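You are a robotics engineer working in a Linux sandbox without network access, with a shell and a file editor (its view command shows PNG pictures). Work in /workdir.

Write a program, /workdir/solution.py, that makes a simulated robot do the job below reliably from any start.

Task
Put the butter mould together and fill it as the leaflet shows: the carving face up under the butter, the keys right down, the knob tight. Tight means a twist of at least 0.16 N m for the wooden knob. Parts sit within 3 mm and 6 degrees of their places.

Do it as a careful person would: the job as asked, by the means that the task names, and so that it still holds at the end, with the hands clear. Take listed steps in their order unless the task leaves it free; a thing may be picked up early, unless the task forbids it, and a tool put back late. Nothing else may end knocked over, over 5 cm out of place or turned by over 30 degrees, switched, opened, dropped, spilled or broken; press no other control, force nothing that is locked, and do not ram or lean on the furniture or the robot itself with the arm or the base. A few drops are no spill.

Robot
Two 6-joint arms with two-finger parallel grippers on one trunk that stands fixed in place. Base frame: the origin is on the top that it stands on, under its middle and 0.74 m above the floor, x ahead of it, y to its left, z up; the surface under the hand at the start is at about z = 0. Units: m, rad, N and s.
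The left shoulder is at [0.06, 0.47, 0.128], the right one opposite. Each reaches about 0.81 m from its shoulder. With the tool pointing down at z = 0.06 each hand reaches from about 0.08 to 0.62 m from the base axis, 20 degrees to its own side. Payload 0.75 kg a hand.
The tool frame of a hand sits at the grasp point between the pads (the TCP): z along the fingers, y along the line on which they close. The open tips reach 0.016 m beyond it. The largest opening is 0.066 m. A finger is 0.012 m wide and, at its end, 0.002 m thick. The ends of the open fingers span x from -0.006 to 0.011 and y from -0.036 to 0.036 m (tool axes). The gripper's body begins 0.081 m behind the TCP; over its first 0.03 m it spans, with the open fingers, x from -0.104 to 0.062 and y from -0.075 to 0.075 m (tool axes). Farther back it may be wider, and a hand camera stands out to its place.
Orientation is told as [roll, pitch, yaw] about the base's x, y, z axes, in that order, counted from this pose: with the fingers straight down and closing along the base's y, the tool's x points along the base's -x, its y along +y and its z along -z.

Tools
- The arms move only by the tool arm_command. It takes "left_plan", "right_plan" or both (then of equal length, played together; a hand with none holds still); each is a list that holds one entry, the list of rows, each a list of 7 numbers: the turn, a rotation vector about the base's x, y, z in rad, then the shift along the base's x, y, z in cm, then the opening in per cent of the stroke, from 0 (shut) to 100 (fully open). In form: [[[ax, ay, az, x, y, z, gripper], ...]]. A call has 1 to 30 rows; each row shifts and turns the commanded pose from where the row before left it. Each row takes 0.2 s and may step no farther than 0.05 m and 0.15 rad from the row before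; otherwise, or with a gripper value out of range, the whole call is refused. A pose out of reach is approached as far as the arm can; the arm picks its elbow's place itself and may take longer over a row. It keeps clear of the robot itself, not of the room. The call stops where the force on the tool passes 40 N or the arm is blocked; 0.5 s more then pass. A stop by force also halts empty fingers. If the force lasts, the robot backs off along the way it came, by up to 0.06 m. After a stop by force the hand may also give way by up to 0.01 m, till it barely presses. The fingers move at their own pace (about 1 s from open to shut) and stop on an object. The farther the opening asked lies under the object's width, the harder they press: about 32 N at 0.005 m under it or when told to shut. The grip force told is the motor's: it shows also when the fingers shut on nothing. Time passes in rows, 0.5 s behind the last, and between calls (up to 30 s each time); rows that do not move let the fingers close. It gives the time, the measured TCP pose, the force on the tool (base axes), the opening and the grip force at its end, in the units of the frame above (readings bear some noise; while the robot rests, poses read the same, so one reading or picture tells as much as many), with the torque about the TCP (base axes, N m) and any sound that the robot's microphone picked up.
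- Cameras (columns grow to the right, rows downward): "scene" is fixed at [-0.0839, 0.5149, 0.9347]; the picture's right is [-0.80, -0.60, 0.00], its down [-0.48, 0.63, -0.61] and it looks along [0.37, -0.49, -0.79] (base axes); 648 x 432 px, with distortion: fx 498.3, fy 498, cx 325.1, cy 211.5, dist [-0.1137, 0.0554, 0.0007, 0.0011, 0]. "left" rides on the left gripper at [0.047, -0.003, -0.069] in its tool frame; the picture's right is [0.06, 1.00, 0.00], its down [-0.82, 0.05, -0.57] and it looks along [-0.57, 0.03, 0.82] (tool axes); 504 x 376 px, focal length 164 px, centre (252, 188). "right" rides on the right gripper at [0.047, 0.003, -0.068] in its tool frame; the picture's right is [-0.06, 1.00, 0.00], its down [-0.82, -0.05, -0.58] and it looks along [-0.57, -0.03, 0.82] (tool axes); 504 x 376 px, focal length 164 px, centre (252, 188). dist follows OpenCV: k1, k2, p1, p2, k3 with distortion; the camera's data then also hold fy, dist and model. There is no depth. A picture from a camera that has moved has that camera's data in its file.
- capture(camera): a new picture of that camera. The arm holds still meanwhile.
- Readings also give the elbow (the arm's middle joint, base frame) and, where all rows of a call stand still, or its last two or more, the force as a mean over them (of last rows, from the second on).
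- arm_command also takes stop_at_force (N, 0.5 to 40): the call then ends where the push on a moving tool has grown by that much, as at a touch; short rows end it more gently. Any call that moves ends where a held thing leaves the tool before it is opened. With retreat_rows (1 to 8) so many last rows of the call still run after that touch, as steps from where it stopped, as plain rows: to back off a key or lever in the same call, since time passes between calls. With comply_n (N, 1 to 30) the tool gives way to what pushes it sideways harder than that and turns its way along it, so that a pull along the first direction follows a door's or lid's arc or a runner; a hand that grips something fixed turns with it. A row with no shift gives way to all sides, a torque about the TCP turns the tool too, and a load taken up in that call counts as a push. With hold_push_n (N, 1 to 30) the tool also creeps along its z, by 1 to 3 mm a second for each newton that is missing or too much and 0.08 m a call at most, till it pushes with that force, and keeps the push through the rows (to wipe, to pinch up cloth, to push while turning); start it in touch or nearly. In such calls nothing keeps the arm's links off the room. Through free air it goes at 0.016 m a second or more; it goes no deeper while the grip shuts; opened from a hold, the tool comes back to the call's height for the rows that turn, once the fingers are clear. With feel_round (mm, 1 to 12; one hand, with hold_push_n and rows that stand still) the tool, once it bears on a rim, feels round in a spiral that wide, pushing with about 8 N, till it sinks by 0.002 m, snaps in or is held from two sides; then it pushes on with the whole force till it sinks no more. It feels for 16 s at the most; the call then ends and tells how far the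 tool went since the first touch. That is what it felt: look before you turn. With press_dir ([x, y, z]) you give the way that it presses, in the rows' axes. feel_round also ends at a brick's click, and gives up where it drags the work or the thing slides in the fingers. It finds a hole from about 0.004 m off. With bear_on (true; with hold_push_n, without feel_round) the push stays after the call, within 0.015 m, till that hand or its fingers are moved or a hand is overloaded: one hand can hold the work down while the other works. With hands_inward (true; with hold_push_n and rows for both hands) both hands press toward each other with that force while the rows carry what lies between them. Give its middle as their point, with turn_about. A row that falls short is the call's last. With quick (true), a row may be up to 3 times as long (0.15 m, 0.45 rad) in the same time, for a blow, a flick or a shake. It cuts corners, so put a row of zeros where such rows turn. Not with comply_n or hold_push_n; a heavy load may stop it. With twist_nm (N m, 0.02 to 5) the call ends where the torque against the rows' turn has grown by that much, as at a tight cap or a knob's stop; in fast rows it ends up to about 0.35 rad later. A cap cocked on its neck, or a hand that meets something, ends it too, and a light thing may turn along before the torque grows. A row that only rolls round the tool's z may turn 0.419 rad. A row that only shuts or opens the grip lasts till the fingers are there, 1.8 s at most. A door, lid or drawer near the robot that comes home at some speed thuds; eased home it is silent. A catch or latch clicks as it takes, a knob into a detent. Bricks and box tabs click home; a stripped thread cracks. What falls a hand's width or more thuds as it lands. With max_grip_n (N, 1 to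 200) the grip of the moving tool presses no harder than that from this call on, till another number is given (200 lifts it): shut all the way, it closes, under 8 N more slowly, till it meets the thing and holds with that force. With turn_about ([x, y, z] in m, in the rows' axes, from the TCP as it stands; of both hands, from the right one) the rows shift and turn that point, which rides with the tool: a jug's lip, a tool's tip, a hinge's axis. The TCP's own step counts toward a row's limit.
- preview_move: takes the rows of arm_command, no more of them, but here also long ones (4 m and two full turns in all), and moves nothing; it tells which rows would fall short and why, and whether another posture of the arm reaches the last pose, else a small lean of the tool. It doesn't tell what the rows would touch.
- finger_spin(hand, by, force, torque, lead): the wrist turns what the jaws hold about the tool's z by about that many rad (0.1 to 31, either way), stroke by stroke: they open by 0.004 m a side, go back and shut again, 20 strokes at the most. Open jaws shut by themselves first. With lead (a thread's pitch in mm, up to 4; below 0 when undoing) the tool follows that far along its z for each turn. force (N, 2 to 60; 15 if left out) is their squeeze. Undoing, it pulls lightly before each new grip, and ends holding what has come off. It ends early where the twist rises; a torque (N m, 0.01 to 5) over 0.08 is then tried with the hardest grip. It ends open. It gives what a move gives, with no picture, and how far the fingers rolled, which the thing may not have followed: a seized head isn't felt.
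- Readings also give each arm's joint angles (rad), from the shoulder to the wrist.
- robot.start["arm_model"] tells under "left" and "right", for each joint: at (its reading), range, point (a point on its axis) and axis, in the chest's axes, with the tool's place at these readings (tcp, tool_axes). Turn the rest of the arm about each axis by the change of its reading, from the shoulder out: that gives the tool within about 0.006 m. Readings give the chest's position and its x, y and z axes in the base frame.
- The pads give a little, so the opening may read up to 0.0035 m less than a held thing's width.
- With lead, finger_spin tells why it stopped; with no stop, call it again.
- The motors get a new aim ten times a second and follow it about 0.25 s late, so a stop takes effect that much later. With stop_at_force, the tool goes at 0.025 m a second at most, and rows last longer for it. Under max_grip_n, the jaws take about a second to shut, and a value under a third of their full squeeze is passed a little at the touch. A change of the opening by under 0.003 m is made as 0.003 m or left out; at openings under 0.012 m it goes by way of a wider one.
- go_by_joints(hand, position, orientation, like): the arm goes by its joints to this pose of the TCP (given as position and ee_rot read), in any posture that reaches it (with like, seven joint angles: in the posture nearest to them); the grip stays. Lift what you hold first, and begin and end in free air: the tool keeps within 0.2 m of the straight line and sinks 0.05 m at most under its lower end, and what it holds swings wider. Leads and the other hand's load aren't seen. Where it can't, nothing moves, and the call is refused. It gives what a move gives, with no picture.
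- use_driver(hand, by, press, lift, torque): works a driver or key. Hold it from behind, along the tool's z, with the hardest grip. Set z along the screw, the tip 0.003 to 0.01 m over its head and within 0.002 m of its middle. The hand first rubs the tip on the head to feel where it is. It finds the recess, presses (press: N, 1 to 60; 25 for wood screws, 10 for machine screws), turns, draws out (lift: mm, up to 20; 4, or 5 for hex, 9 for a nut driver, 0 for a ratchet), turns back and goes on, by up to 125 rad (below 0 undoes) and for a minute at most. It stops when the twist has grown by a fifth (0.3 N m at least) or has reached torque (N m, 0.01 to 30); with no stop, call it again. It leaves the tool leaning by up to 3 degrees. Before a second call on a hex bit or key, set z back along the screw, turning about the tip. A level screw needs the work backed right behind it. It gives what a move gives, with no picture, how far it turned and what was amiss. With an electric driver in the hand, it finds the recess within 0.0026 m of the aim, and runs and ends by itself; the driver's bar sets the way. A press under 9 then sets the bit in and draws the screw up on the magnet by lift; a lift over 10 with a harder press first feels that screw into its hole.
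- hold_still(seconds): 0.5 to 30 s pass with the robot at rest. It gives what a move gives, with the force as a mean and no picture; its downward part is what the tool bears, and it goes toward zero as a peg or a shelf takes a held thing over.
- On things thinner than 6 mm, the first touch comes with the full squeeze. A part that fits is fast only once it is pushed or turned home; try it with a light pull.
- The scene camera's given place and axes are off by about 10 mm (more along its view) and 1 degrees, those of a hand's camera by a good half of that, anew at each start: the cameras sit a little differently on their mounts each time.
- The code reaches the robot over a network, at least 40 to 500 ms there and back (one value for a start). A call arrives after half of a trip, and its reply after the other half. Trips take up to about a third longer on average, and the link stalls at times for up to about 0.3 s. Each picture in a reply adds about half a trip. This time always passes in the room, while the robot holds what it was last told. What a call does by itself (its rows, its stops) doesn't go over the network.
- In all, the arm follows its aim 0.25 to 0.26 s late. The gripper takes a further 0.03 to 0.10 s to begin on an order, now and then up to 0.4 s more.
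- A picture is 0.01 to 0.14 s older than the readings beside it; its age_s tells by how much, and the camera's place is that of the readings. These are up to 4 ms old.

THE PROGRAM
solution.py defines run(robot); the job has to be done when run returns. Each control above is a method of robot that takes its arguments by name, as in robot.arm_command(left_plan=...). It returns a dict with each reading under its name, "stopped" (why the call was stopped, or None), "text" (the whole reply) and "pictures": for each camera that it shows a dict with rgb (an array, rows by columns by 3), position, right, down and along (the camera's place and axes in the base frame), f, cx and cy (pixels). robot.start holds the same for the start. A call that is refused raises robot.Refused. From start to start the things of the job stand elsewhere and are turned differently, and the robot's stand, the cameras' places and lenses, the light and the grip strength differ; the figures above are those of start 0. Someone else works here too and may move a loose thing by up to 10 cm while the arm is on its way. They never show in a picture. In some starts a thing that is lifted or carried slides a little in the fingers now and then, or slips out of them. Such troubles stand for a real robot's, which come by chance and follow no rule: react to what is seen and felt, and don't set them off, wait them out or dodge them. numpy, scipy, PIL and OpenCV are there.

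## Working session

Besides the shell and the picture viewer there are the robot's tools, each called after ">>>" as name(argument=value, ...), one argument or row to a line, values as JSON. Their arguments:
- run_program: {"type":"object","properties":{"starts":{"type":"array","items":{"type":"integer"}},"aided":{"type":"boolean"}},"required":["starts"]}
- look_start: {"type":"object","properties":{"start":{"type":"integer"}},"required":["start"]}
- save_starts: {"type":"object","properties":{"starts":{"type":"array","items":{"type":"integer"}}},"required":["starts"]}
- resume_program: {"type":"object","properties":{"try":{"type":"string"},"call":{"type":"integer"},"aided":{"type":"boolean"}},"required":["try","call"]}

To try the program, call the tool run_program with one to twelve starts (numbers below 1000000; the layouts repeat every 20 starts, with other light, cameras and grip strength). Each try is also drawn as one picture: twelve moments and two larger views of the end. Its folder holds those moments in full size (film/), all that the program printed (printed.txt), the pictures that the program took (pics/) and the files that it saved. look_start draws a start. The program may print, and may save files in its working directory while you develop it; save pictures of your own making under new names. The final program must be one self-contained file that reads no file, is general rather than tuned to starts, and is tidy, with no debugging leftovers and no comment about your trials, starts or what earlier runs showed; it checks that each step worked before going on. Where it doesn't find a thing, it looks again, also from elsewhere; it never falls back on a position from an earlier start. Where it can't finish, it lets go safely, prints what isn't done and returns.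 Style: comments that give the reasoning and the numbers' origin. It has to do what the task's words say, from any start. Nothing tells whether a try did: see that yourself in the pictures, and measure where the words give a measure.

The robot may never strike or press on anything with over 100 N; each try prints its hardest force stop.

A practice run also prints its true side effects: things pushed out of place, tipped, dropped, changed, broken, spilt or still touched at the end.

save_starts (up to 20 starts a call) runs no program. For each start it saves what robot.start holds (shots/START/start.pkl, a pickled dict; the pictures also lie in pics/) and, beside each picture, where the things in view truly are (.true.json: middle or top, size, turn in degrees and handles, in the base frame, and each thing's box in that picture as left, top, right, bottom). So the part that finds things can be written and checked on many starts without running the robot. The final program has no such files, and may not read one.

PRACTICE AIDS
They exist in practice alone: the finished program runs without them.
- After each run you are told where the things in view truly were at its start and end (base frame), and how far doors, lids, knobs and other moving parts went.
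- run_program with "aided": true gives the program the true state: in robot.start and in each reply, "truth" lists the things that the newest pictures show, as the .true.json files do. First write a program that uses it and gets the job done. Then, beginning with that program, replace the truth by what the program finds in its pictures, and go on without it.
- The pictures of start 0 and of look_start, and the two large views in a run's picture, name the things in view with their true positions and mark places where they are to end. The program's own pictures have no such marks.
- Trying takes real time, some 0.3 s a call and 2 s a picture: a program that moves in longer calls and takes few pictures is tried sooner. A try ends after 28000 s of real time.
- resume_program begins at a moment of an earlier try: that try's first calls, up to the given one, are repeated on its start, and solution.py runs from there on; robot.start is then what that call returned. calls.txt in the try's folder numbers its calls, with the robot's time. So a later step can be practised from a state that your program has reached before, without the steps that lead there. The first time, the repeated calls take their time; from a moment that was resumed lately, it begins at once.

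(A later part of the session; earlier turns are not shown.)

```bash
cd /workdir; cat dev/g_bench.py
```

```text
# ---------------------------------------------------------------- where everything is

STANDING = spread([4, 4, 0.01], [0.01, 0.01, 3])  # a thing that stands flat at a known height
LYING = spread([5, 5, 3], [1.5, 1.5, 5])  # a loose thing, which may also rest on a tray's edge
# How far the parts of the mould may be from their seats.
SEATED = spread([0.5, 0.5, 0.2], [1, 0.7, 1])
PLAY = {BUTTER: spread([2.5, 2, 0.3], [0.3, 0.3, 2]), PRESSER: spread([0.6, 0.6, 0.5], [0.5, 0.5, 1]),
        KNOB: spread([1, 1, 2], [0.3, 0.3, 0.01])}
MATCH = 0.5  # right fits have a support of 0.6 to 0.9, wrong ones under 0.4
SLENDER = KEY, SIDE_BOARD  # they stand safely only in their holders
TRAY_TOP, PLINTH_TOP = 10 * MM, 22 * MM
# From these places a hand sees the plinth (the first two) and all of its own tray: how far ahead of
# the plinth and to the hand's own side of it, how high, and the tool's yaw and lean toward the middle.
OUTLOOKS = [(-0.02, 0.09, 0.21, 0, 20), (0, 0.10, 0.19, -90, 10), (0.025, 0.28, 0.19, -90, 0),
            (-0.065, 0.25, 0.20, 0, 0), (0.055, 0.23, 0.19, 0, 5), (0, 0.19, 0.19, 90, 10),
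            (0.065, 0.42, 0.19, 0, 0), (0.025, 0.46, 0.19, -90, 0), (-0.065, 0.44, 0.20, 0, 0)]
MIDDLE = np.array([0.33, 0, 0])  # of the space that both arms reach


def place(x, y, z, yaw=0.0):
    """A pose in the plinth's frame: mm from the middle of its top."""
    return pose(np.array([x, y, z]) * MM + PLINTH_TOP * Z, yaw=yaw)


def rests(shape):
    """The ways in which a loose part may rest: on a tray, the table or the plinth, an end board also flat."""
    levels = (TRAY_TOP, 0, PLINTH_TOP)
    flat = [pose((z + 9 * MM) * Z, rot(X * angle * DEG)) for z in levels[:2] for angle in (-90, 90)]
    return [pose(z * Z) for z in levels] + flat * (shape is END_BOARD)


def leaning(lean, heading=0):
    """The turn of a knob about its middle, which is about as high however it lies."""
    return pose(KNOB.centre, rot(Z * heading * DEG) @ rot(X * lean * DEG)) @ pose(-KNOB.centre)


# A knob that has toppled rests on its head, or on its neck and shoulder, where it leans 67 degrees.
TOPPLED = [leaning(180), *(leaning(67, heading) for heading in range(0, 360, 20))]


def accord(views, bodies, hiding):
    """Like support, but where little is to be seen, nothing speaks against the bodies."""
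    sure = matches(views, bodies, hiding)
    return float((sure.sum() + 0.7 * 20) / (len(sure) + 20))


class Bench:
    """The things on the table, and the hands whose cameras keep track of them."""

    def __init__(self, robot):
        self.left, self.right = self.hands = Hand(robot, "left"), Hand(robot, "right")
        self.hand = self.left  # the one at work
        self.bodies, self.lost = [], []  # the things whose places are known, and the others
        self.surveys, self.mapped = 0, False
        self.astray = False  # whether the mould has been missed in its place

    def add(self, shape, T, name):
        self.bodies.append(Body(shape, T, name))
        return self.bodies[-1]

    def lose(self, body):
        body.ride(None)
        body.seat = None
        self.bodies.remove(body)
        self.lost.append(body)

    def regain(self, body, T):
        body.T = T
        self.lost.remove(body)
        self.bodies.append(body)

    def others(self, *bodies):
        return [b for b in self.bodies if b not in bodies]

    def seated(self, *shapes):
        return [b for b in self.bodies if b.seat is not None and (b.shape in shapes or not shapes)]

    def loose(self, shape):
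        return [b for b in self.bodies if b.seat is None and b.shape is shape]

    def on_plinth(self, body):
        return inv(self.plinth.T) @ body.T

    # ------------------------------------------------------------ getting about

    @property
    def ceiling(self):
        """How high things swing over the table: 25 mm above all that stands there."""
        tops = [b.corners[:, 2].max() for b in self.bodies if b.carrier not in self.hands]
        return max(tops + [0.085]) + 0.025

    def park(self, hand):
        if not hand.parked:
            self.hand = hand
            hand.travel(pose([0.26, hand.sign * 0.47, 0.22], DOWN), self.ceiling)
            hand.parked = True

    def use(self, hand):
        """One arm works at a time, while the other waits out of its way."""
        self.park(self.right if hand is self.left else self.left)
        self.hand = hand

    def lookout(self):
        """The hand to look with: an empty one, if possible the one at work."""
        return max(self.hands, key=lambda h: (not h.load, h is self.hand))

    def overlook(self, hand, point, distance, yaw=0.0, sink=False):
        """Points the hand down at the point, leaning no more than its reach needs. Tells if it can.

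        Unless told to sink, it stays as high as things swing.
        """
        axis = np.cross(unit((point - hand.chain.point[0]) * [1, 1, 0]), Z)
        obstacles = [self.leaflet, TRUNK, *self.bodies * sink]
        for lean in range(0, 50, 5):
            R = rot(axis * lean * DEG) @ rot(Z * yaw) @ DOWN
            T = pose(point - distance * R[:, 2], R)
            q = hand.solve(T)
            if q is not None and q[2] > 0.7 and self.room(hand, T, STROKE, obstacles) > 0.01:
                self.use(hand)
                hand.opening = hand.opening if hand.load else STROKE
                hand.travel(T, self.ceiling, sink)
                return True
        return False

    def look_round(self, hand, point, distance, unsure=(), sink=False):
        """Views of the point from three sides."""
        return [self.look(hand, unsure) for yaw in (0, -90, 90)
                if self.overlook(hand, point, distance, yaw * DEG, sink)]

    def empty_hands(self, point):
        """The hands that hold nothing, the one nearer to the point first."""
        return sorted((h for h in self.hands if not h.load), key=lambda h: norm(point - h.chain.point[0]))

    @staticmethod
    def room(hand, T, opening, bodies):
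        """How far the gripper at T stays from the table and these bodies."""
        gripper = [*hand.fingers(T, opening), Body(PALM, T)]
        return min(min(a.corners[:, 2].min(), *[clearance(a, b) for b in bodies]) for a in gripper)

    def glance(self, hand, centre, outlook):
        ahead, aside, height, yaw, lean = outlook
        R = rot(X * -hand.sign * lean * DEG) @ rot(Z * hand.sign * yaw * DEG) @ DOWN
        self.use(hand)
        hand.opening = STROKE
        hand.travel(pose([centre[0] + ahead, centre[1] + hand.sign * aside, height], R), self.ceiling)
        return hand.capture()

    # ------------------------------------------------------------ mapping the table

    def register(self, hand, view, unsure=(), start=None):
        """Finds the view's true pose from the things that it shows, and lets the hand learn from it."""
        known = self.others(*unsure, hand.load)
        expected = hand.expect(view)[1]
        told, sigma = view.T, np.sqrt(np.diag(expected))
        reach = min(3 + 2.5 * view.f * (sigma[3:].max() + sigma[:3].max() / 0.2), 24)
        if start is None:
            guesses = scatter(told, expected, 5 * (reach > 12))
            view.score, doubt = best_fit(view, expected, [view], known, reach, unsure, guesses)
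        else:
            doubt = fit([view], known, {view: expected}, 4, unsure, {view: start})[view]
            view.score = support([view], known, unsure)
        if view.score < MATCH:
            view.T = told
            return False
        hand.learn(view, doubt)
        return True

    def find(self, shape, views, centre, radius, yaws, doubt=LYING):
        """The best match for a shape that runs into no known thing: its support and its pose."""
        def rate(T, reach=5):
            body = Body(shape, T)
            fit(views, [body], {body: doubt}, reach, self.bodies)
            room = min(body.corners[:, 2].min(), *[clearance(body, other) for other in (*self.bodies, self.leaflet)])
            return (room > -4 * MM) * support(views, [body], self.bodies), body.T

        best = 0.0, pose(centre)
        for rest in rests(shape) if shape in NAMES else [pose()]:
            poses = likely_poses(shape, views, centre, radius, rest, yaws, 3, self.bodies)
            toppled = [rate(poses[0] @ T, 10) for T in TOPPLED if shape is KNOB]
            best = max(best, *map(rate, poses), *toppled, key=first)
            if best[0] > 0.7:
                break
        return best

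    def locate(self, body, views, centre, radius):
        """Takes a lost part back among the known things if these views show it."""
        views = [v for v in views if v.score >= MATCH]
        if views:
            yaws = [0.0] if body.shape is KNOB else np.arange(-90, 90, 4) * DEG
            body.score, T = self.find(body.shape, views, centre, radius, yaws)
            if body.shape in SLENDER:  # it may be in its holder, which does not count as a free place
                probe = Body(body.shape, body.source)
                score = best_fit(probe, STANDING, views, [probe], 4, self.bodies)[0]
                body.score, T = max((body.score, T), (score, probe.T), key=first)
            if body.score >= MATCH:
                self.regain(body, T)
        return body in self.bodies

    def spot_plinth(self, hand, view):
        """First fixes, made while the camera may lean 6 degrees more than told; the best comes first.

        Each has its support, the plinth's pose, the view, and the view's pose in the plinth's frame.
        """
        expected = hand.expect(view)[1]
        told, fixes, yaws = view.T, [], np.arange(-15, 16, 3) * DEG
        for roll, pitch in np.ndindex(3, 3):
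            view.T = tipped = nudged(told, np.array([0, 0, 0, roll - 1, pitch - 1, 0]) * 4 * DEG)
            body = Body(PLINTH, likely_poses(PLINTH, [view], MIDDLE, 0.2, pose(), yaws, 1)[0])
            view.T = told
            fit([view], [body], {view: expected, body: STANDING * 10 ** 2}, 12, guess={view: tipped})
            seen_from = inv(body.T) @ view.T
            if all(norm(gap(seen_from, other[3])[:3]) > 3 * MM for other in fixes):
                fixes.append((support([view], [body], few=60), body.T, view, seen_from))
        return sorted(fixes, key=lambda fix: -fix[0])

    def calibrate(self, hand, views, fixes):
        """Lets the hand learn from the fix that suits all views best: one may take a tray for the plinth."""
        before, tries = (hand.errors, hand.doubt), []
        for _, _, spotted_in, seen_from in fixes:
            hand.errors, hand.doubt = before[0], before[1].copy()
            self.register(hand, spotted_in, start=self.plinth.T @ seen_from)
            for view in views:
                self.register(hand, view)
            tries.append((support(views, self.bodies), hand.errors, hand.doubt))
        hand.errors, hand.doubt = max(tries, key=first)[1:]

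    def survey(self):
        """Finds the plinth roughly, then has each hand look over its half of the table."""
        self.bodies, self.lost = [], []
        aside = [0, 0.03, -0.03][self.surveys % 3] * (X + Y)  # a new survey looks from elsewhere
        self.surveys += 1
        for hand in self.hands:
            hand.forget()
            hand.sync()
            self.park(hand)
        for scout, outlook in itertools.product(self.hands, OUTLOOKS[:3]):
            score, T = self.spot_plinth(scout, self.glance(scout, MIDDLE + aside, outlook))[0][:2]
            if score > 0.57:
                break
        else:
            raise Trouble("the plinth was not found")
        self.map_table({hand: [self.glance(hand, T[:3, 3] + aside / 2, outlook) for outlook in OUTLOOKS]
                        for hand in sorted(self.hands, key=lambda h: h is not scout)})

    def map_table(self, views):
        fixes = {}
        for hand in self.hands:
            hand.find_mount(views[hand])
            for view in views[hand]:
                hand.mask(view)
            fixes[hand] = [fix for view in views[hand][:3] for fix in self.spot_plinth(hand, view)[:2]]
        first_doubt = {hand: hand.doubt.copy() for hand in self.hands}
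        best = max(fixes[self.left] + fixes[self.right], key=first)
        self.plinth = self.add(PLINTH, best[1], "plinth")
        self.leaflet = Body(LEAFLET, self.plinth.T @ pose(0.2 * X), "leaflet")
        for hand in self.hands:
            self.calibrate(hand, views[hand][:5], fixes[hand])
        trays = {}
        for hand, shape in zip(self.hands, (MOULD_TRAY, BUTTER_TRAY)):
            good = [v for v in views[hand][:5] if self.register(hand, v)]
            yaws = yaw_of(self.plinth.T) + np.arange(-10, 11) * DEG
            score, T = self.find(shape, good, apply(self.plinth.T, hand.sign * 0.3 * Y), 0.1, yaws, STANDING)
            if score < 0.4:
                raise Trouble(f"the {hand.side} tray was not found")
            trays[hand] = self.add(shape, T, "tray")
        for hand, shape, spots in ((self.left, SIDE_BOARD, RAILS), (self.right, KEY, HOLDERS)):
            for spot in spots:
                self.add(shape, trays[hand].T @ pose(np.r_[spot, 10] * MM), NAMES[shape])
        self.adjust(views)
        for hand, shapes in zip(self.hands, ((END_BOARD, END_BOARD, BLOCK), (BUTTER, PRESSER, KNOB))):
            for shape in shapes:
                self.lost.append(Body(shape, trays[hand].T, NAMES[shape]))
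                self.locate(self.lost[-1], views[hand], trays[hand].T[:3, 3], 0.26)
            # The same pictures serve again, so what they have taught must not count twice.
            hand.doubt = first_doubt[hand]
        good = self.adjust(views)
        if len(good) < len(OUTLOOKS) * 1.5:
            raise Trouble("the pictures of the table do not agree")
        for body in self.bodies:
            body.score = support(good, [body], self.others(body))
            body.source = body.T if body.shape in SLENDER else None
        fit(good, [self.leaflet], {self.leaflet: spread([10, 20, 0.01], [0.01, 0.01, 2])}, 16, self.bodies)
        self.mapped = True

    def adjust(self, views):
        """Fits all views and things together, and returns the views that match."""
        good = [view for hand in self.hands for view in views[hand] if self.register(hand, view)]
        free = {**{v: spread(1, 0.3) for v in good}, **{b: STANDING for b in self.others(self.plinth)}}
        fit(good, self.bodies, free, 4)
        return good

    def search(self, body, seat):
        """Looks for a lost part: round the place where it last was, in its seat, then all over the table."""
        last = body.T[:3, 3] * [1, 1, 0]
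        hands = self.empty_hands(last)
        if self.locate(body, self.look_round(hands[0], last, 0.18), last, 0.13):
            return
        if norm((self.plinth.T @ seat - body.T)[:2, 3]) < 0.1 and self.has_dropped_in(hands[0], body, seat):
            return
        for hand in hands:
            views = [self.glance(hand, self.plinth.T[:3, 3], outlook) for outlook in OUTLOOKS]
            for view in views:
                self.register(hand, view)
            if self.locate(body, views, apply(self.plinth.T, hand.sign * 0.27 * Y), 0.3):
                return
        raise Trouble(f"the {body.name} was not found")

    def search_mould(self):
        """Looks for the plinth, with all that is on it, round the place where it last was."""
        mould, last = [self.plinth, *self.seated()], self.plinth.T
        views = self.look_round(self.lookout(), last[:3, 3], 0.18, mould)
        yaws = yaw_of(last) + np.arange(-45, 46, 3) * DEG
        guesses = likely_poses(PLINTH, views, last[:3, 3], 0.13, pose(), yaws, 4)
        self.astray = False
        if best_fit(self.plinth, STANDING * 10 ** 2, views, mould, 6, self.others(*mould), guesses)[0] < MATCH:
            self.plinth.T = last
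            raise Trouble("the mould was not found")

    def has_dropped_in(self, hand, body, seat):
        """Takes a lost part back if it is clearly seen in its seat, or next to that."""
        views = self.inspect(hand, (0, -90, 90))
        body.ride(self.plinth)
        self.regain(body, self.plinth.T @ seat)
        body.seat = seat
        fit(views, [body], {body: PLAY.get(body.shape, SEATED)}, 4, self.others(body))
        with contextlib.suppress(Trouble):
            self.confirm(views, body)
        if body in self.bodies and support(views, [body], self.others(body)) < 0.55:
            self.lose(body)
        return body in self.bodies

    # ------------------------------------------------------------ keeping track

    def look(self, hand, unsure=()):
        """Takes a picture and updates the poses of the hand and its load; the unsure bodies may have moved."""
        view = hand.capture()
        hand.mask(view, hand.load)
        self.register(hand, view, unsure)
        hand.trust(view)
        if hand.load:
            self.check_hold(hand, view)
            hand.mask(view, hand.load)
        return view

    def check_hold(self, hand, view):
        """Finds how the load lies in the fingers. A picture tells little along its line of sight, so the
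        load is given only the freedom that it has: it shifts as it is taken, slides down as it is
        carried, and pivots about the fingertips at a touch.
        """
        load, mould = hand.load, self.seated()
        held, tips = load.T, apply(hand.T, TIP)
        axes = np.c_[held[:3, 0], np.cross(Z, held[:3, 0]), Z]
        hand.mask(view)
        behind, sure = evidence([view], [self.plinth, *mould], self.others(load, self.plinth, *mould))

        def judge(*scene):
            """The load cannot hide a clear edge of the mould, nor lie beside the fingers."""
            own, hidden = matches(*scene), np.maximum(2 * sure[load.hides(view.T[:3, 3], behind)] - 1, 0)
            return (own.sum() - hidden.sum()) / (len(own) + 10) - (load.depth(tips[None])[0] < -2 * MM)

        def attempt(shift, turn, slides=(), pivots=()):
            turns = [axes[:, 0] * angle for angle in pivots]
            if load.shape is KNOB:  # its outline is the same however it leans
                turn, turns = 0.01, []
            elif load.shape is PRESSER:  # it may also turn about its round boss
                turn, turns = [*turn[:2], 2], turns + [Z * angle for angle in (-10, -5, 5, 10)]
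            guesses = [shifted(held, -z * MM * Z) for z in slides]
            guesses += [pose(tips, rot(t * DEG)) @ pose(-tips) @ held for t in turns]
            load.T, doubt = held, spread(shift, turn, axes, tips - held[:3, 3])
            return best_fit(load, doubt, [view], [load], 6, mould, guesses, judge)[0], load.T

        before = judge([view], [load], mould)
        if load.grounded:
            score, T = attempt([0.4, 0.7, 0.01], [0.01, 0.01, 0.7])
        elif load.fresh:
            score, T = attempt([0.4, 1, 2], [2, 0.5, 0.5], (4, 8))
        elif min(clearance(load, body) for body in (self.plinth, *mould)) < 3 * MM:
            score, T = attempt([0.1, 0.15, 2], [2, 0.15, 0.15], [-4], (-8, -4, 4, 8))
        else:
            score, T = attempt([0.1, 0.15, 3], [0.3, 0.15, 0.15], (4, 8))
        if score < min(load.score - 0.12, 0.55) and not load.grounded:
            wide = attempt([0.1, 2, 4], [5, 0.15, 0.15], (-4, 12, 16), range(-36, 37, 8))
            if wide[0] > score + 0.15:
                score, T = wide
        # What the picture shows poorly would wander if every fit were taken; a true shift gains over 0.03 a mm.
        jump = np.linalg.norm(apply(T, load.shape.corners) - apply(held, load.shape.corners), axis=1).max() / MM
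        margin = 0.02 if load.fresh else np.clip(0.027 * jump, 0.02, 0.25)
        load.score, load.T = (score, T) if score > before + margin else (before, held)
        load.fresh = False

    def check_loose(self, hand, body, doubt):
        """Looks at a part that lies loose, and gives it up for lost if it is not as it was."""
        view, others = self.look(hand, [body]), self.others(body)
        usual, body.score = body.score, best_fit(body, doubt, [view], [body], 6, others)[0]
        if body.score < min(0.65 * usual, 0.55):
            self.lose(body)
            raise Trouble(f"the {body.name} is not where it was")

    def watch(self, hand):
        """A look at the mould. Its parts have some play, and a push may have slid all of it."""
        parts = self.seated()
        view = self.look(hand)
        mould = [self.plinth, *(b for b in parts if b.shape in (END_BOARD, SIDE_BOARD))]
        rest = self.others(*mould, hand.load)
        before, score = self.plinth.T, accord([view], mould, rest)
        if score < MATCH:
            doubt = STANDING * 2 ** 2
            if best_fit(self.plinth, doubt, [view], mould, 8, rest, scatter(before, doubt, 12))[0] < score + 0.1:
                self.plinth.T = before
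        last = {b: b.T for b in parts}
        for body in parts:
            body.local = body.seat
        free = {view: spread(0.7, 0.2), self.plinth: spread([1, 1, 0.01], [0.01, 0.01, 0.3]),
                **{b: PLAY.get(b.shape, SEATED) for b in parts}}
        fit([view], self.others(hand.load), free, 4, guess=last)
        hand.trust(view)
        view.ride(self.plinth)  # so that it still suits the mould after later fits
        self.plinth.score = accord([view], mould, rest)
        # A push slides it by a few mm; a longer way must be seen clearly.
        if self.plinth.score < (0.35 if norm((self.plinth.T - before)[:3, 3]) < 6 * MM else 0.65):
            self.astray = True
            raise Trouble("the mould is not as it was")
        return view

    def inspect(self, hand, yaws=(0,)):
        """Looks at the mould from above; at a yaw of 0 its length lies across the picture."""
        above = (self.plinth.T @ place(-5, 0, 80))[:3, 3]
        return [self.watch(hand) for yaw in yaws if self.overlook(hand, above, 0.06, yaw * DEG)]

    def confirm(self, views, body):
        """Checks that a part is in its seat: if it looks doubtful, whether another pose suits better."""
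        others, home = self.others(body), self.plinth.T @ body.seat
        body.score = accord(views, [body], others)
        if body.score > 0.65:
            return
        probe, mould = Body(body.shape, body.T), [b for b in self.seated() if b is not body]
        overlap = {b: min(clearance(body, b), 0) - 2 * MM for b in others}

        def tally(*_):
            """Counts for the whole mould, since the part hides some of it. A third of all points match by chance."""
            if any(clearance(probe, b) < overlap[b] for b in others):
                return -np.inf
            return (matches(views, [probe, *mould], self.others(body, *mould)) - 0.5).sum()

        seated, count = tally(), len(matches(views, [body], others))
        doubt = spread([4, 4, 6], [12, 4, 4], home[:3, :3], home[:3, :3] @ body.shape.centre)
        guesses = [shifted(T, 8 * MM * Z) for T in scatter(home, doubt, 16)]
        gain = best_fit(probe, doubt, views, [probe], 6, others, guesses, tally)[0] - seated
        off = norm(apply(probe.T, body.shape.centre) - apply(home, body.shape.centre))
        score = support(views, [probe], others)
        if gain > 0.1 * count + 6 and off > 3.5 * MM and score >= MATCH:
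            body.T, body.seat, body.score = probe.T, None, score
            raise Trouble(f"the {body.name} is not in its seat")
        if body.score < 0.4:
            self.lose(body)
            raise Trouble(f"the {body.name} is not to be seen in the mould")
```

```bash
cd /workdir; cat dev/g_hand.py dev/g_models.py
```

```text
# ---------------------------------------------------------------- the arms

class Trouble(Exception):
    """A step has not worked."""


class Hand:
    """An arm with its gripper and camera. Its methods take true poses, not those that the robot tells.

    The told ones are off by several mm and degrees. Offsets of the six joints, of the arm's base and
    of the camera on its mount explain that to about 0.3 mm; they are learnt from every picture.
    """
    JOINT_DOUBT = np.diag(np.r_[np.array([2, 1, 1, 3, 2.5, 1.5]) * DEG, np.array([12, 12, 5]) * MM] ** 2)

    def __init__(self, robot, side):
        self.robot, self.side = robot, side
        self.sign = 1 if side == "left" else -1
        self.chain = Chain(robot.start, side)
        self.opening, self.parked = STROKE, False
        self.load, self.span = None, 0.0  # what it holds, and the width at which it took that
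        self._read(robot.start)
        self.aim = self.q
        # The camera's told pose in the tool's frame, and what each picture gave for it.
        self.lens = inv(self.chain.forward(self.q)[0]) @ View(robot.start["pictures"][side]).told
        self.lenses = [self.lens]
        self.forget()

    def forget(self):
        self.errors = np.zeros(15)  # joints, base, mount
        self.doubt = block_diag(self.JOINT_DOUBT, spread(8, 0.8))
        self.leftover = np.zeros(6)  # what the newest picture showed beyond the errors

    # ------------------------------------------------------------ where the hand is

    def _read(self, reply):
        told = pose(reply[self.side + "_position"],
                    Rotation.from_euler("xyz", reply[self.side + "_ee_rot"]).as_matrix() @ DOWN)
        # The joints' own readings are rounded more coarsely than the pose.
        self.q = self._joints(told, np.array(reply[self.side + "_joint angles"])[Chain.USED])
        self.width = reply[self.side + "_grip_width"]
        self.twist = -float(told[:3, 2] @ reply[self.side + "_wrist_torque"])  # against a clockwise turn

    def _joints(self, told, near):
        q = self.chain.inverse(told, near)
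        return near if q is None else q

    def tool(self, q):
        return shifted(self.chain.forward(q + self.errors[:6])[0], self.errors[6:9])

    @property
    def T(self):
        return nudged(self.tool(self.q), self.leftover)

    @property
    def mount(self):
        """The camera's true pose in the tool's frame."""
        return nudged(self.lens, self.errors[9:])

    @property
    def grasp(self):
        """The tool's pose in its load's frame."""
        return inv(self.load.local)

    def solve(self, T, near=None):
        """The joint readings at which the tool is at T, or None if the arm cannot work there."""
        target = shifted(nudged(T, -self.leftover), -self.errors[6:9])
        if near is None:
            out = target[:3, 3] - 0.2 * target[:3, 2] - self.chain.point[1]
            heading = np.arctan2(out[1], out[0])
            near = np.array([heading * self.chain.axis[0, 2], 0.2, 1.3, 0, 1.5, 0])
            twist = (inv(self.chain.forward(near)[0]) @ target)[:2, 0]
            near[5] = np.arctan2(twist[1], twist[0]) * np.sign(self.chain.axis[5] @ self.chain.tool[:3, 2])
        q = self.chain.inverse(target, near + self.errors[:6])
        if q is None:
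            return None
        q = wrap(q - self.errors[:6])
        inside = np.all((q > self.chain.range[:, 0] + 0.03) & (q < self.chain.range[:, 1] - 0.03))
        # With the elbow or the wrist almost straight, small steps need large turns of the joints.
        return q if inside and q[2] > 0.1 and q[4] > 0.1 else None

    def reach(self, T, near=None):
        q = self.solve(T, near)
        if q is None:
            raise Trouble(f"the {self.side} arm cannot reach {T[:3, 3].round(2)}")
        return q

    # ------------------------------------------------------------ moving

    def _call(self, control, **arguments):
        try:
            return getattr(self.robot, control)(**arguments)
        except self.robot.Refused as refusal:
            raise Trouble(f"the robot refused a call: {refusal}") from refusal

    def _send(self, rows, **options):
        rows = [[*map(float, row), float(100 * self.opening / STROKE)] for row in rows]
        for i in range(0, len(rows), 30):
            reply = self._call("arm_command", **{self.side + "_plan": [rows[i:i + 30]]}, **options)
            self._read(reply)
            if reply["stopped"]:
                self.aim = self.q
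                raise Trouble(f"the {self.side} arm was {reply['stopped']}")
        if self.load and self.width < self.span - 4 * MM:
            raise Trouble(f"the {self.load.name} has slipped out")

    def _lead(self, q, way):
        """How far the joints' aims must be ahead for them to get to q, moving that way (-1 to 1).

        Weight makes them sag and friction holds them back, the shoulder the more the farther the arm
        reaches out. The numbers (mrad) come from driving each joint to and fro in eight postures.
        """
        reach = -self.chain.forward(q)[1][2, 1]
        sag = np.array([2, -48 * reach, -4.5, 0.5, -3, 2])
        play = np.array([2, 5 + 27 * reach, 6.5, 3, 5, 2])
        return (sag + play * way) * 1e-3

    def _steer(self, aims, rest):
        """Gives the joints one aim after another. The rows of rest let the soft arm catch up."""
        rows = []
        for aim in aims:
            step = gap(self.chain.forward(aim)[0], self.chain.forward(self.aim)[0])
            parts = int(max(norm(step[:3]) / 0.048, norm(step[3:]) / 0.145)) + 1
            rows += [np.r_[step[3:], 100 * step[:3]] / parts] * parts
            self.aim = aim
        self.parked = False
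        self._send(rows + [np.zeros(6)] * rest)

    def _follow(self, path, rest=3):
        aims, behind = [], self.q
        for q in path:
            way = np.clip((q - behind) / 0.004, -1, 1)
            behind = q - 0.004 * way
            aims.append(q + self._lead(q, way))
        self._steer(aims, rest)

    def relax(self):
        """Takes the push off, slowly, so that the arm does not spring on when it lets go."""
        self._steer(np.linspace(self.aim, self.q + self._lead(self.q, 0), 6)[1:], 0)

    def sync(self):
        """Gives the arm an aim outright, in free air: rows only add to its aim, which it never tells."""
        aim = self.q + self._lead(self.q, 0)
        T = self.chain.forward(aim)[0]
        turn = Rotation.from_matrix(T[:3, :3] @ DOWN).as_euler("xyz")
        self._read(self._call("go_by_joints", hand=self.side, position=T[:3, 3].tolist(),
                              orientation=turn.tolist(), like=np.insert(aim, 2, 0).tolist()))
        self.aim = aim

    def _raised(self, q, height):
        """q with the shoulder lifted till gripper and load are that high; this never leaves the reach."""
        low = [*self.fingers(np.eye(4), self.opening, FINGERTIPS), Body(PALM, np.eye(4))]
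        low += [Body(self.load.shape, self.load.local)] if self.load else []
        q, points = q.copy(), np.vstack([body.corners for body in low])
        for _ in range(3):
            q[1] += max(height - apply(self.tool(q), points)[:, 2].min(), 0) / self.chain.forward(q)[1][2, 1]
        return q

    def travel(self, T, height, sink=True):
        """Rises to height, swings over joint by joint and sinks to T; the way up from both must be clear."""
        goal = self.reach(T)
        stops = [self.q, self._raised(self.q, height), self._raised(goal, height), goal][:3 + sink]
        path = []
        for leg, (a, b) in enumerate(zip(stops, stops[1:])):
            count = int(max(norm(gap(self.tool(a), self.tool(b))[:3]) / 0.025, np.abs(b - a).max() / 0.11)) + 2
            for share in (1 - np.cos(np.pi * np.arange(1, count + 1) / count)) / 2:
                if norm(b - a) > 1e-3:
                    q = a + share * (b - a)
                    path.append(self._raised(q, height) if leg == 1 else q)
        self._follow(path)

    def move(self, *poses, pace=0.008):
        """Goes straight from pose to pose, by about pace in each row; it ends within 1 to 2 mm."""
        path, here = [self.q], self.T
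        for T in poses:
            step = gap(T, here)
            count = int(max(norm(step[:3]) / pace, norm(step[3:]) * 0.1 / pace)) + 1
            for i in range(count):
                path.append(self.reach(nudged(here, step * (i + 1) / count), path[-1]))
            here = T
        self._follow(path[1:], rest=2)

    def shift(self, step, pace=0.008):
        """Moves straight by step, or by as much of it as the arm reaches."""
        for share in (1, 0.75, 0.5, 0.25):
            if self.solve(shifted(self.T, share * step), self.q) is not None:
                return self.move(shifted(self.T, share * step), pace=pace)

    def roll(self, angle):
        """Turns the tool about its z. The other joints keep their aims, so their friction holds them still."""
        turn = np.eye(6)[5] * angle * np.sign(self.chain.axis[5] @ self.chain.tool[:3, 2])
        self._steer(np.linspace(self.aim, self.aim + turn, int(abs(angle) / 0.14) + 2)[1:], 2)

    def back_off(self, distance=0.035):
        self.shift(-distance * self.T[:3, 2])

    def grip(self, opening, **options):
        self.opening = min(opening, STROKE)
        self._send([np.zeros(6)] * 2, **options)

    def take(self, body, force):
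        self.grip(0, max_grip_n=force)
        body.ride(self)
        body.local[1, 3] = 0  # the fingers have centred it
        self.load, self.span = body, self.width

    def hand_off(self, carrier=None):
        """Counts the load as resting on the carrier, or else on the table, and returns it."""
        body, self.load = self.load, None
        body.ride(carrier)
        return body

    # ------------------------------------------------------------ seeing

    @staticmethod
    def fingers(T, width, shapes=FINGERS):
        return [Body(shape, T @ pose(Y * s * width / 2)) for s, shape in zip((-1, 1), shapes)]

    def capture(self):
        view = View(self._call("capture", camera=self.side)["pictures"][self.side])
        self.lenses.append(inv(self.chain.forward(self.q)[0]) @ view.told)
        self.lens = nudged(self.lens, np.median([gap(T, self.lens) for T in self.lenses], axis=0))
        # The arm creeps on after a move, so the picture's own pose is the newer reading.
        view.q = self.q = self._joints(view.told @ inv(self.lens), self.q)
        view.T, view.width = self.T @ self.mount, self.width
        self.mask(view)
        return view

    def mask(self, view, load=None):
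        """Marks where the fingers and this load of theirs hide the room."""
        tool = view.T @ inv(self.mount)
        held = [Body(load.shape, tool @ load.local)] if load else []
        view.blind = view.covered(self.fingers(tool, view.width) + held)
        view.blind[318:] = True  # the fingers' carriage

    def find_mount(self, views):
        """Finds how the camera sits, from where it sees the open fingers."""
        # The room changes from picture to picture, so the brightest of each pixel leaves only them dark.
        grey = np.sort([v.rgb.mean(2) for v in views], axis=0)[-2]
        view = copy.copy(views[0])
        view.T, tips = self.lens, self.fingers(np.eye(4), view.width, FINGERTIPS)
        view.load(np.dstack([grey.clip(0, 110)] * 3))
        guesses = [self._sight(view, grey < level) for level in (60, 75, 90)]
        score, doubt = best_fit(view, self.doubt[9:, 9:], [view], tips, 8, guesses=guesses)
        if score < 0.4:  # half of the model's edges lie within the dark fingers, so a right fit has 0.5
            raise Trouble(f"the {self.side} camera does not make out the fingers")
        self.errors[9:], self.doubt[9:, 9:] = gap(view.T, self.lens), doubt + spread(0.4, 0.15)

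    @staticmethod
    def _sight(view, dark):
        """Moves the view to where the rays through the upper inner corners of both dark fingers meet."""
        across, goals = [], []
        for side in (-1, 1):
            half = dark & (side * (np.arange(view.size[0]) - view.centre[0]) > 0)
            labels = cv2.connectedComponents(half.astype(np.uint8))[1]
            v, u = np.nonzero(labels == np.bincount(labels[half], minlength=1).argmax())
            ray = unit(view.rays(np.c_[u, v][[np.argmin(v + 0.7 * side * u)]])[0])
            across.append(np.eye(3) - np.outer(ray, ray))
            goals.append(across[-1] @ (TIP + 5 * MM * X + side * view.width / 2 * Y))
        return pose(np.linalg.lstsq(np.vstack(across), np.concatenate(goals), rcond=None)[0], view.T[:3, :3])

    def expect(self, view):
        """Puts the view where the errors say it is. Returns how it depends on them, and its covariance."""
        tool, J = self.chain.forward(view.q + self.errors[:6])
        view.T = shifted(tool, self.errors[6:9]) @ self.mount
        J[:3] += np.cross(J[3:].T, tool[:3, :3] @ self.mount[:3, 3]).T
        H = np.c_[J, np.eye(6, 3), np.kron(np.eye(2), tool[:3, :3])]
        return H, H @ self.doubt @ H.T + spread(0.5, 0.15)

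    def learn(self, view, doubt):
        """Corrects the errors by the view's fitted pose, which has this covariance (a Kalman step)."""
        seen, mount = view.T, self.mount
        H, expected = self.expect(view)
        gain = self.doubt @ H.T @ np.linalg.inv(expected)
        self.errors = self.errors + gain @ gap(seen, view.T)
        self.doubt = self.doubt - gain @ (expected - doubt) @ gain.T
        # The errors drift with posture and load, so old pictures must slowly lose their say.
        self.doubt[:9, :9] += self.JOINT_DOUBT * 0.015 ** 2
        if self.load:  # it stays where the camera has seen it
            self.load.local = self.mount @ inv(mount) @ self.load.local
        view.T = seen
        self.trust(view)

    def trust(self, view):
        """Takes the view's fitted pose as the truth for the moves that follow."""
        self.leftover = gap(view.T @ inv(self.mount), self.tool(view.q))


# ---------------------------------------------------------------- the kit
# Sizes in mm, measured in close pictures. Each part's origin is the middle of its underside,
# and its axes are those that it has in the finished mould, whose length runs along y.

SLOT_Y = 59.0
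PLINTH = Shape(box(90, 110, (0, 22)),
               marks=[e for s in (-1, 1) for e in rectangle(28.6, (s * SLOT_Y - 9.6, s * SLOT_Y + 9.6), 22)])


def _end_board():
    pieces = [box(28, 9, (0, 70))]
    for s in (-1, 1):
        z = (29, 50)
        pieces += [box((s * 28, s * 39), 9, z), box((s * 55, s * 64), 9, z),
                   box((s * 39, s * 55), (4, 9), z), box((s * 39, s * 55), (-9, -4), z)]
    return Shape(*pieces)


def _side_board():
    pieces = [box(6, 90, (0, 20)), box(6, 90, (43, 62)), box(6, 49.4, (20, 43))]
    return Shape(*pieces, *[box(6, (s * 68.6, s * 90), (20, 43)) for s in (-1, 1)])


END_BOARD, SIDE_BOARD = _end_board(), _side_board()
KEY = Shape(slab([(-7.2, 0), (0, 0), (3.5, 8.5), (3.5, 34.5), (-9.5, 34.5), (-9.5, 8.5)], 3.25),
            slab([(-9.5, 34.5), (9.5, 34.5), (9.5, 66.5), (8, 70), (4, 72), (-9.5, 72)], 3.25))
# The carving is a flower between two sprays of leaves; the block matches well only with that face up.
_PETALS = [oval(11.55 * np.cos(a * DEG), 11.55 * np.sin(a * DEG), 12, 7.5, 2.7, a) for a in range(0, 360, 45)]
_LEAVES = [oval(s * 5.55, e * y, 12, 5.75, 2.1, s * e * 50)
           for s in (-1, 1) for e in (-1, 1) for y in (26.15, 33.2, 40.2)]
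BLOCK = Shape(box(27.3, 49.4, (0, 12)), marks=[side for cut in _PETALS + _LEAVES for side in cut])
BUTTER = Shape(rounded(25.5, 48, 5.5, [(5.5, 0), (1.6, 1.6), (0, 5.5), (0, 32.5), (1.6, 36.4), (5.5, 38)]))
_BOSS = turned([(11, 12), (11, 32)]), turned([(3.6, 32), (3.6, 43.3)], 12)  # the presser's, with its stud
_FEET = oval(0, 0, 12, 11.2, 11.2, 0) + oval(0, 0, 32, 3.7, 3.7, 0)
PRESSER, BOSS = Shape(box(27, 49, (0, 12)), *_BOSS, marks=_FEET), Shape(*_BOSS, marks=_FEET)
KNOB = Shape(turned([(10.8, 0), (10.8, 8)]),
             turned([(10.8, 8), (17, 15), (17.9, 17), (17.9, 29), (16.9, 31), (14.8, 32.2), (7, 33)]),
             marks=oval(0, 0, 0, 4.1, 4.1, 0))
NAMES = {END_BOARD: "end board", BLOCK: "carved block", SIDE_BOARD: "side board", KEY: "key",
         BUTTER: "butter", PRESSER: "presser", KNOB: "knob"}
# One tray holds the side boards between rails; the other has holders for the keys and a sheet of paper.
RAILS = [(-100, 70), (-15, 70)]
HOLDERS = [(-112.3, y) for y in (125.1, 65.1, 5.1, -54.9)]
_TRAY = rounded(165, 175, 10, [(0, 0), (0, 10)])
MOULD_TRAY = Shape(_TRAY, *[box((x + s * 6.5, x + s * 13), (y - 40, y + 40), (10, 22))
                            for x, y in RAILS for s in (-1, 1)])
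BUTTER_TRAY = Shape(_TRAY, *[box((x - 15.2, x + 8.7), (y - 9.7, y + 9.7), (10, 32)) for x, y in HOLDERS],
                    marks=rectangle((-40, 45.7), (24.4, 150.5), 10))
LEAFLET = Shape(slab([(0, 0), (124, 265), (193, 0)], 210))
TRUNK = Body(Shape(turned([(55, 0), (55, 500)], 12)), np.eye(4))  # the robot's own post and its foot


# The gripper, in the tool's axes. The fingers were measured in the hands' pictures, with y counted
# from their gripping faces; they lean inward and touch a thing only with the last few mm.
TIP = np.array([3.2, 0, 16.3]) * MM  # between the middles of the fingers' ends
STROKE = 66 * MM


def _fingers(*pieces):
    return [Shape(*[np.vstack(p) * [1, s, 1] for p in pieces]) for s in (-1, 1)]


_END = box((-1.7, 8.2), (0, 1.55), (16.3, 16.3))
FINGERTIPS = _fingers([_END, box((-18.3, 17.4), (4.5, 22.1), (-30, -30))])
FINGERS = _fingers([_END, box((-29, 23.4), (7.5, 35.4), (-60, -60))],
                   [box((-22, 21), (6, 27), (-40, -40)), box((-29, 26), (7, 45), (-47, -80))])
# The gripper's body as the robot's description gives it, and a 42 mm housing behind the camera's lens.
PALM = Shape(box((-104, 62), 75, (-160, -81)),
             slab([(64, -57), (30, -81), (43, -100), (77, -76)], 24))
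```

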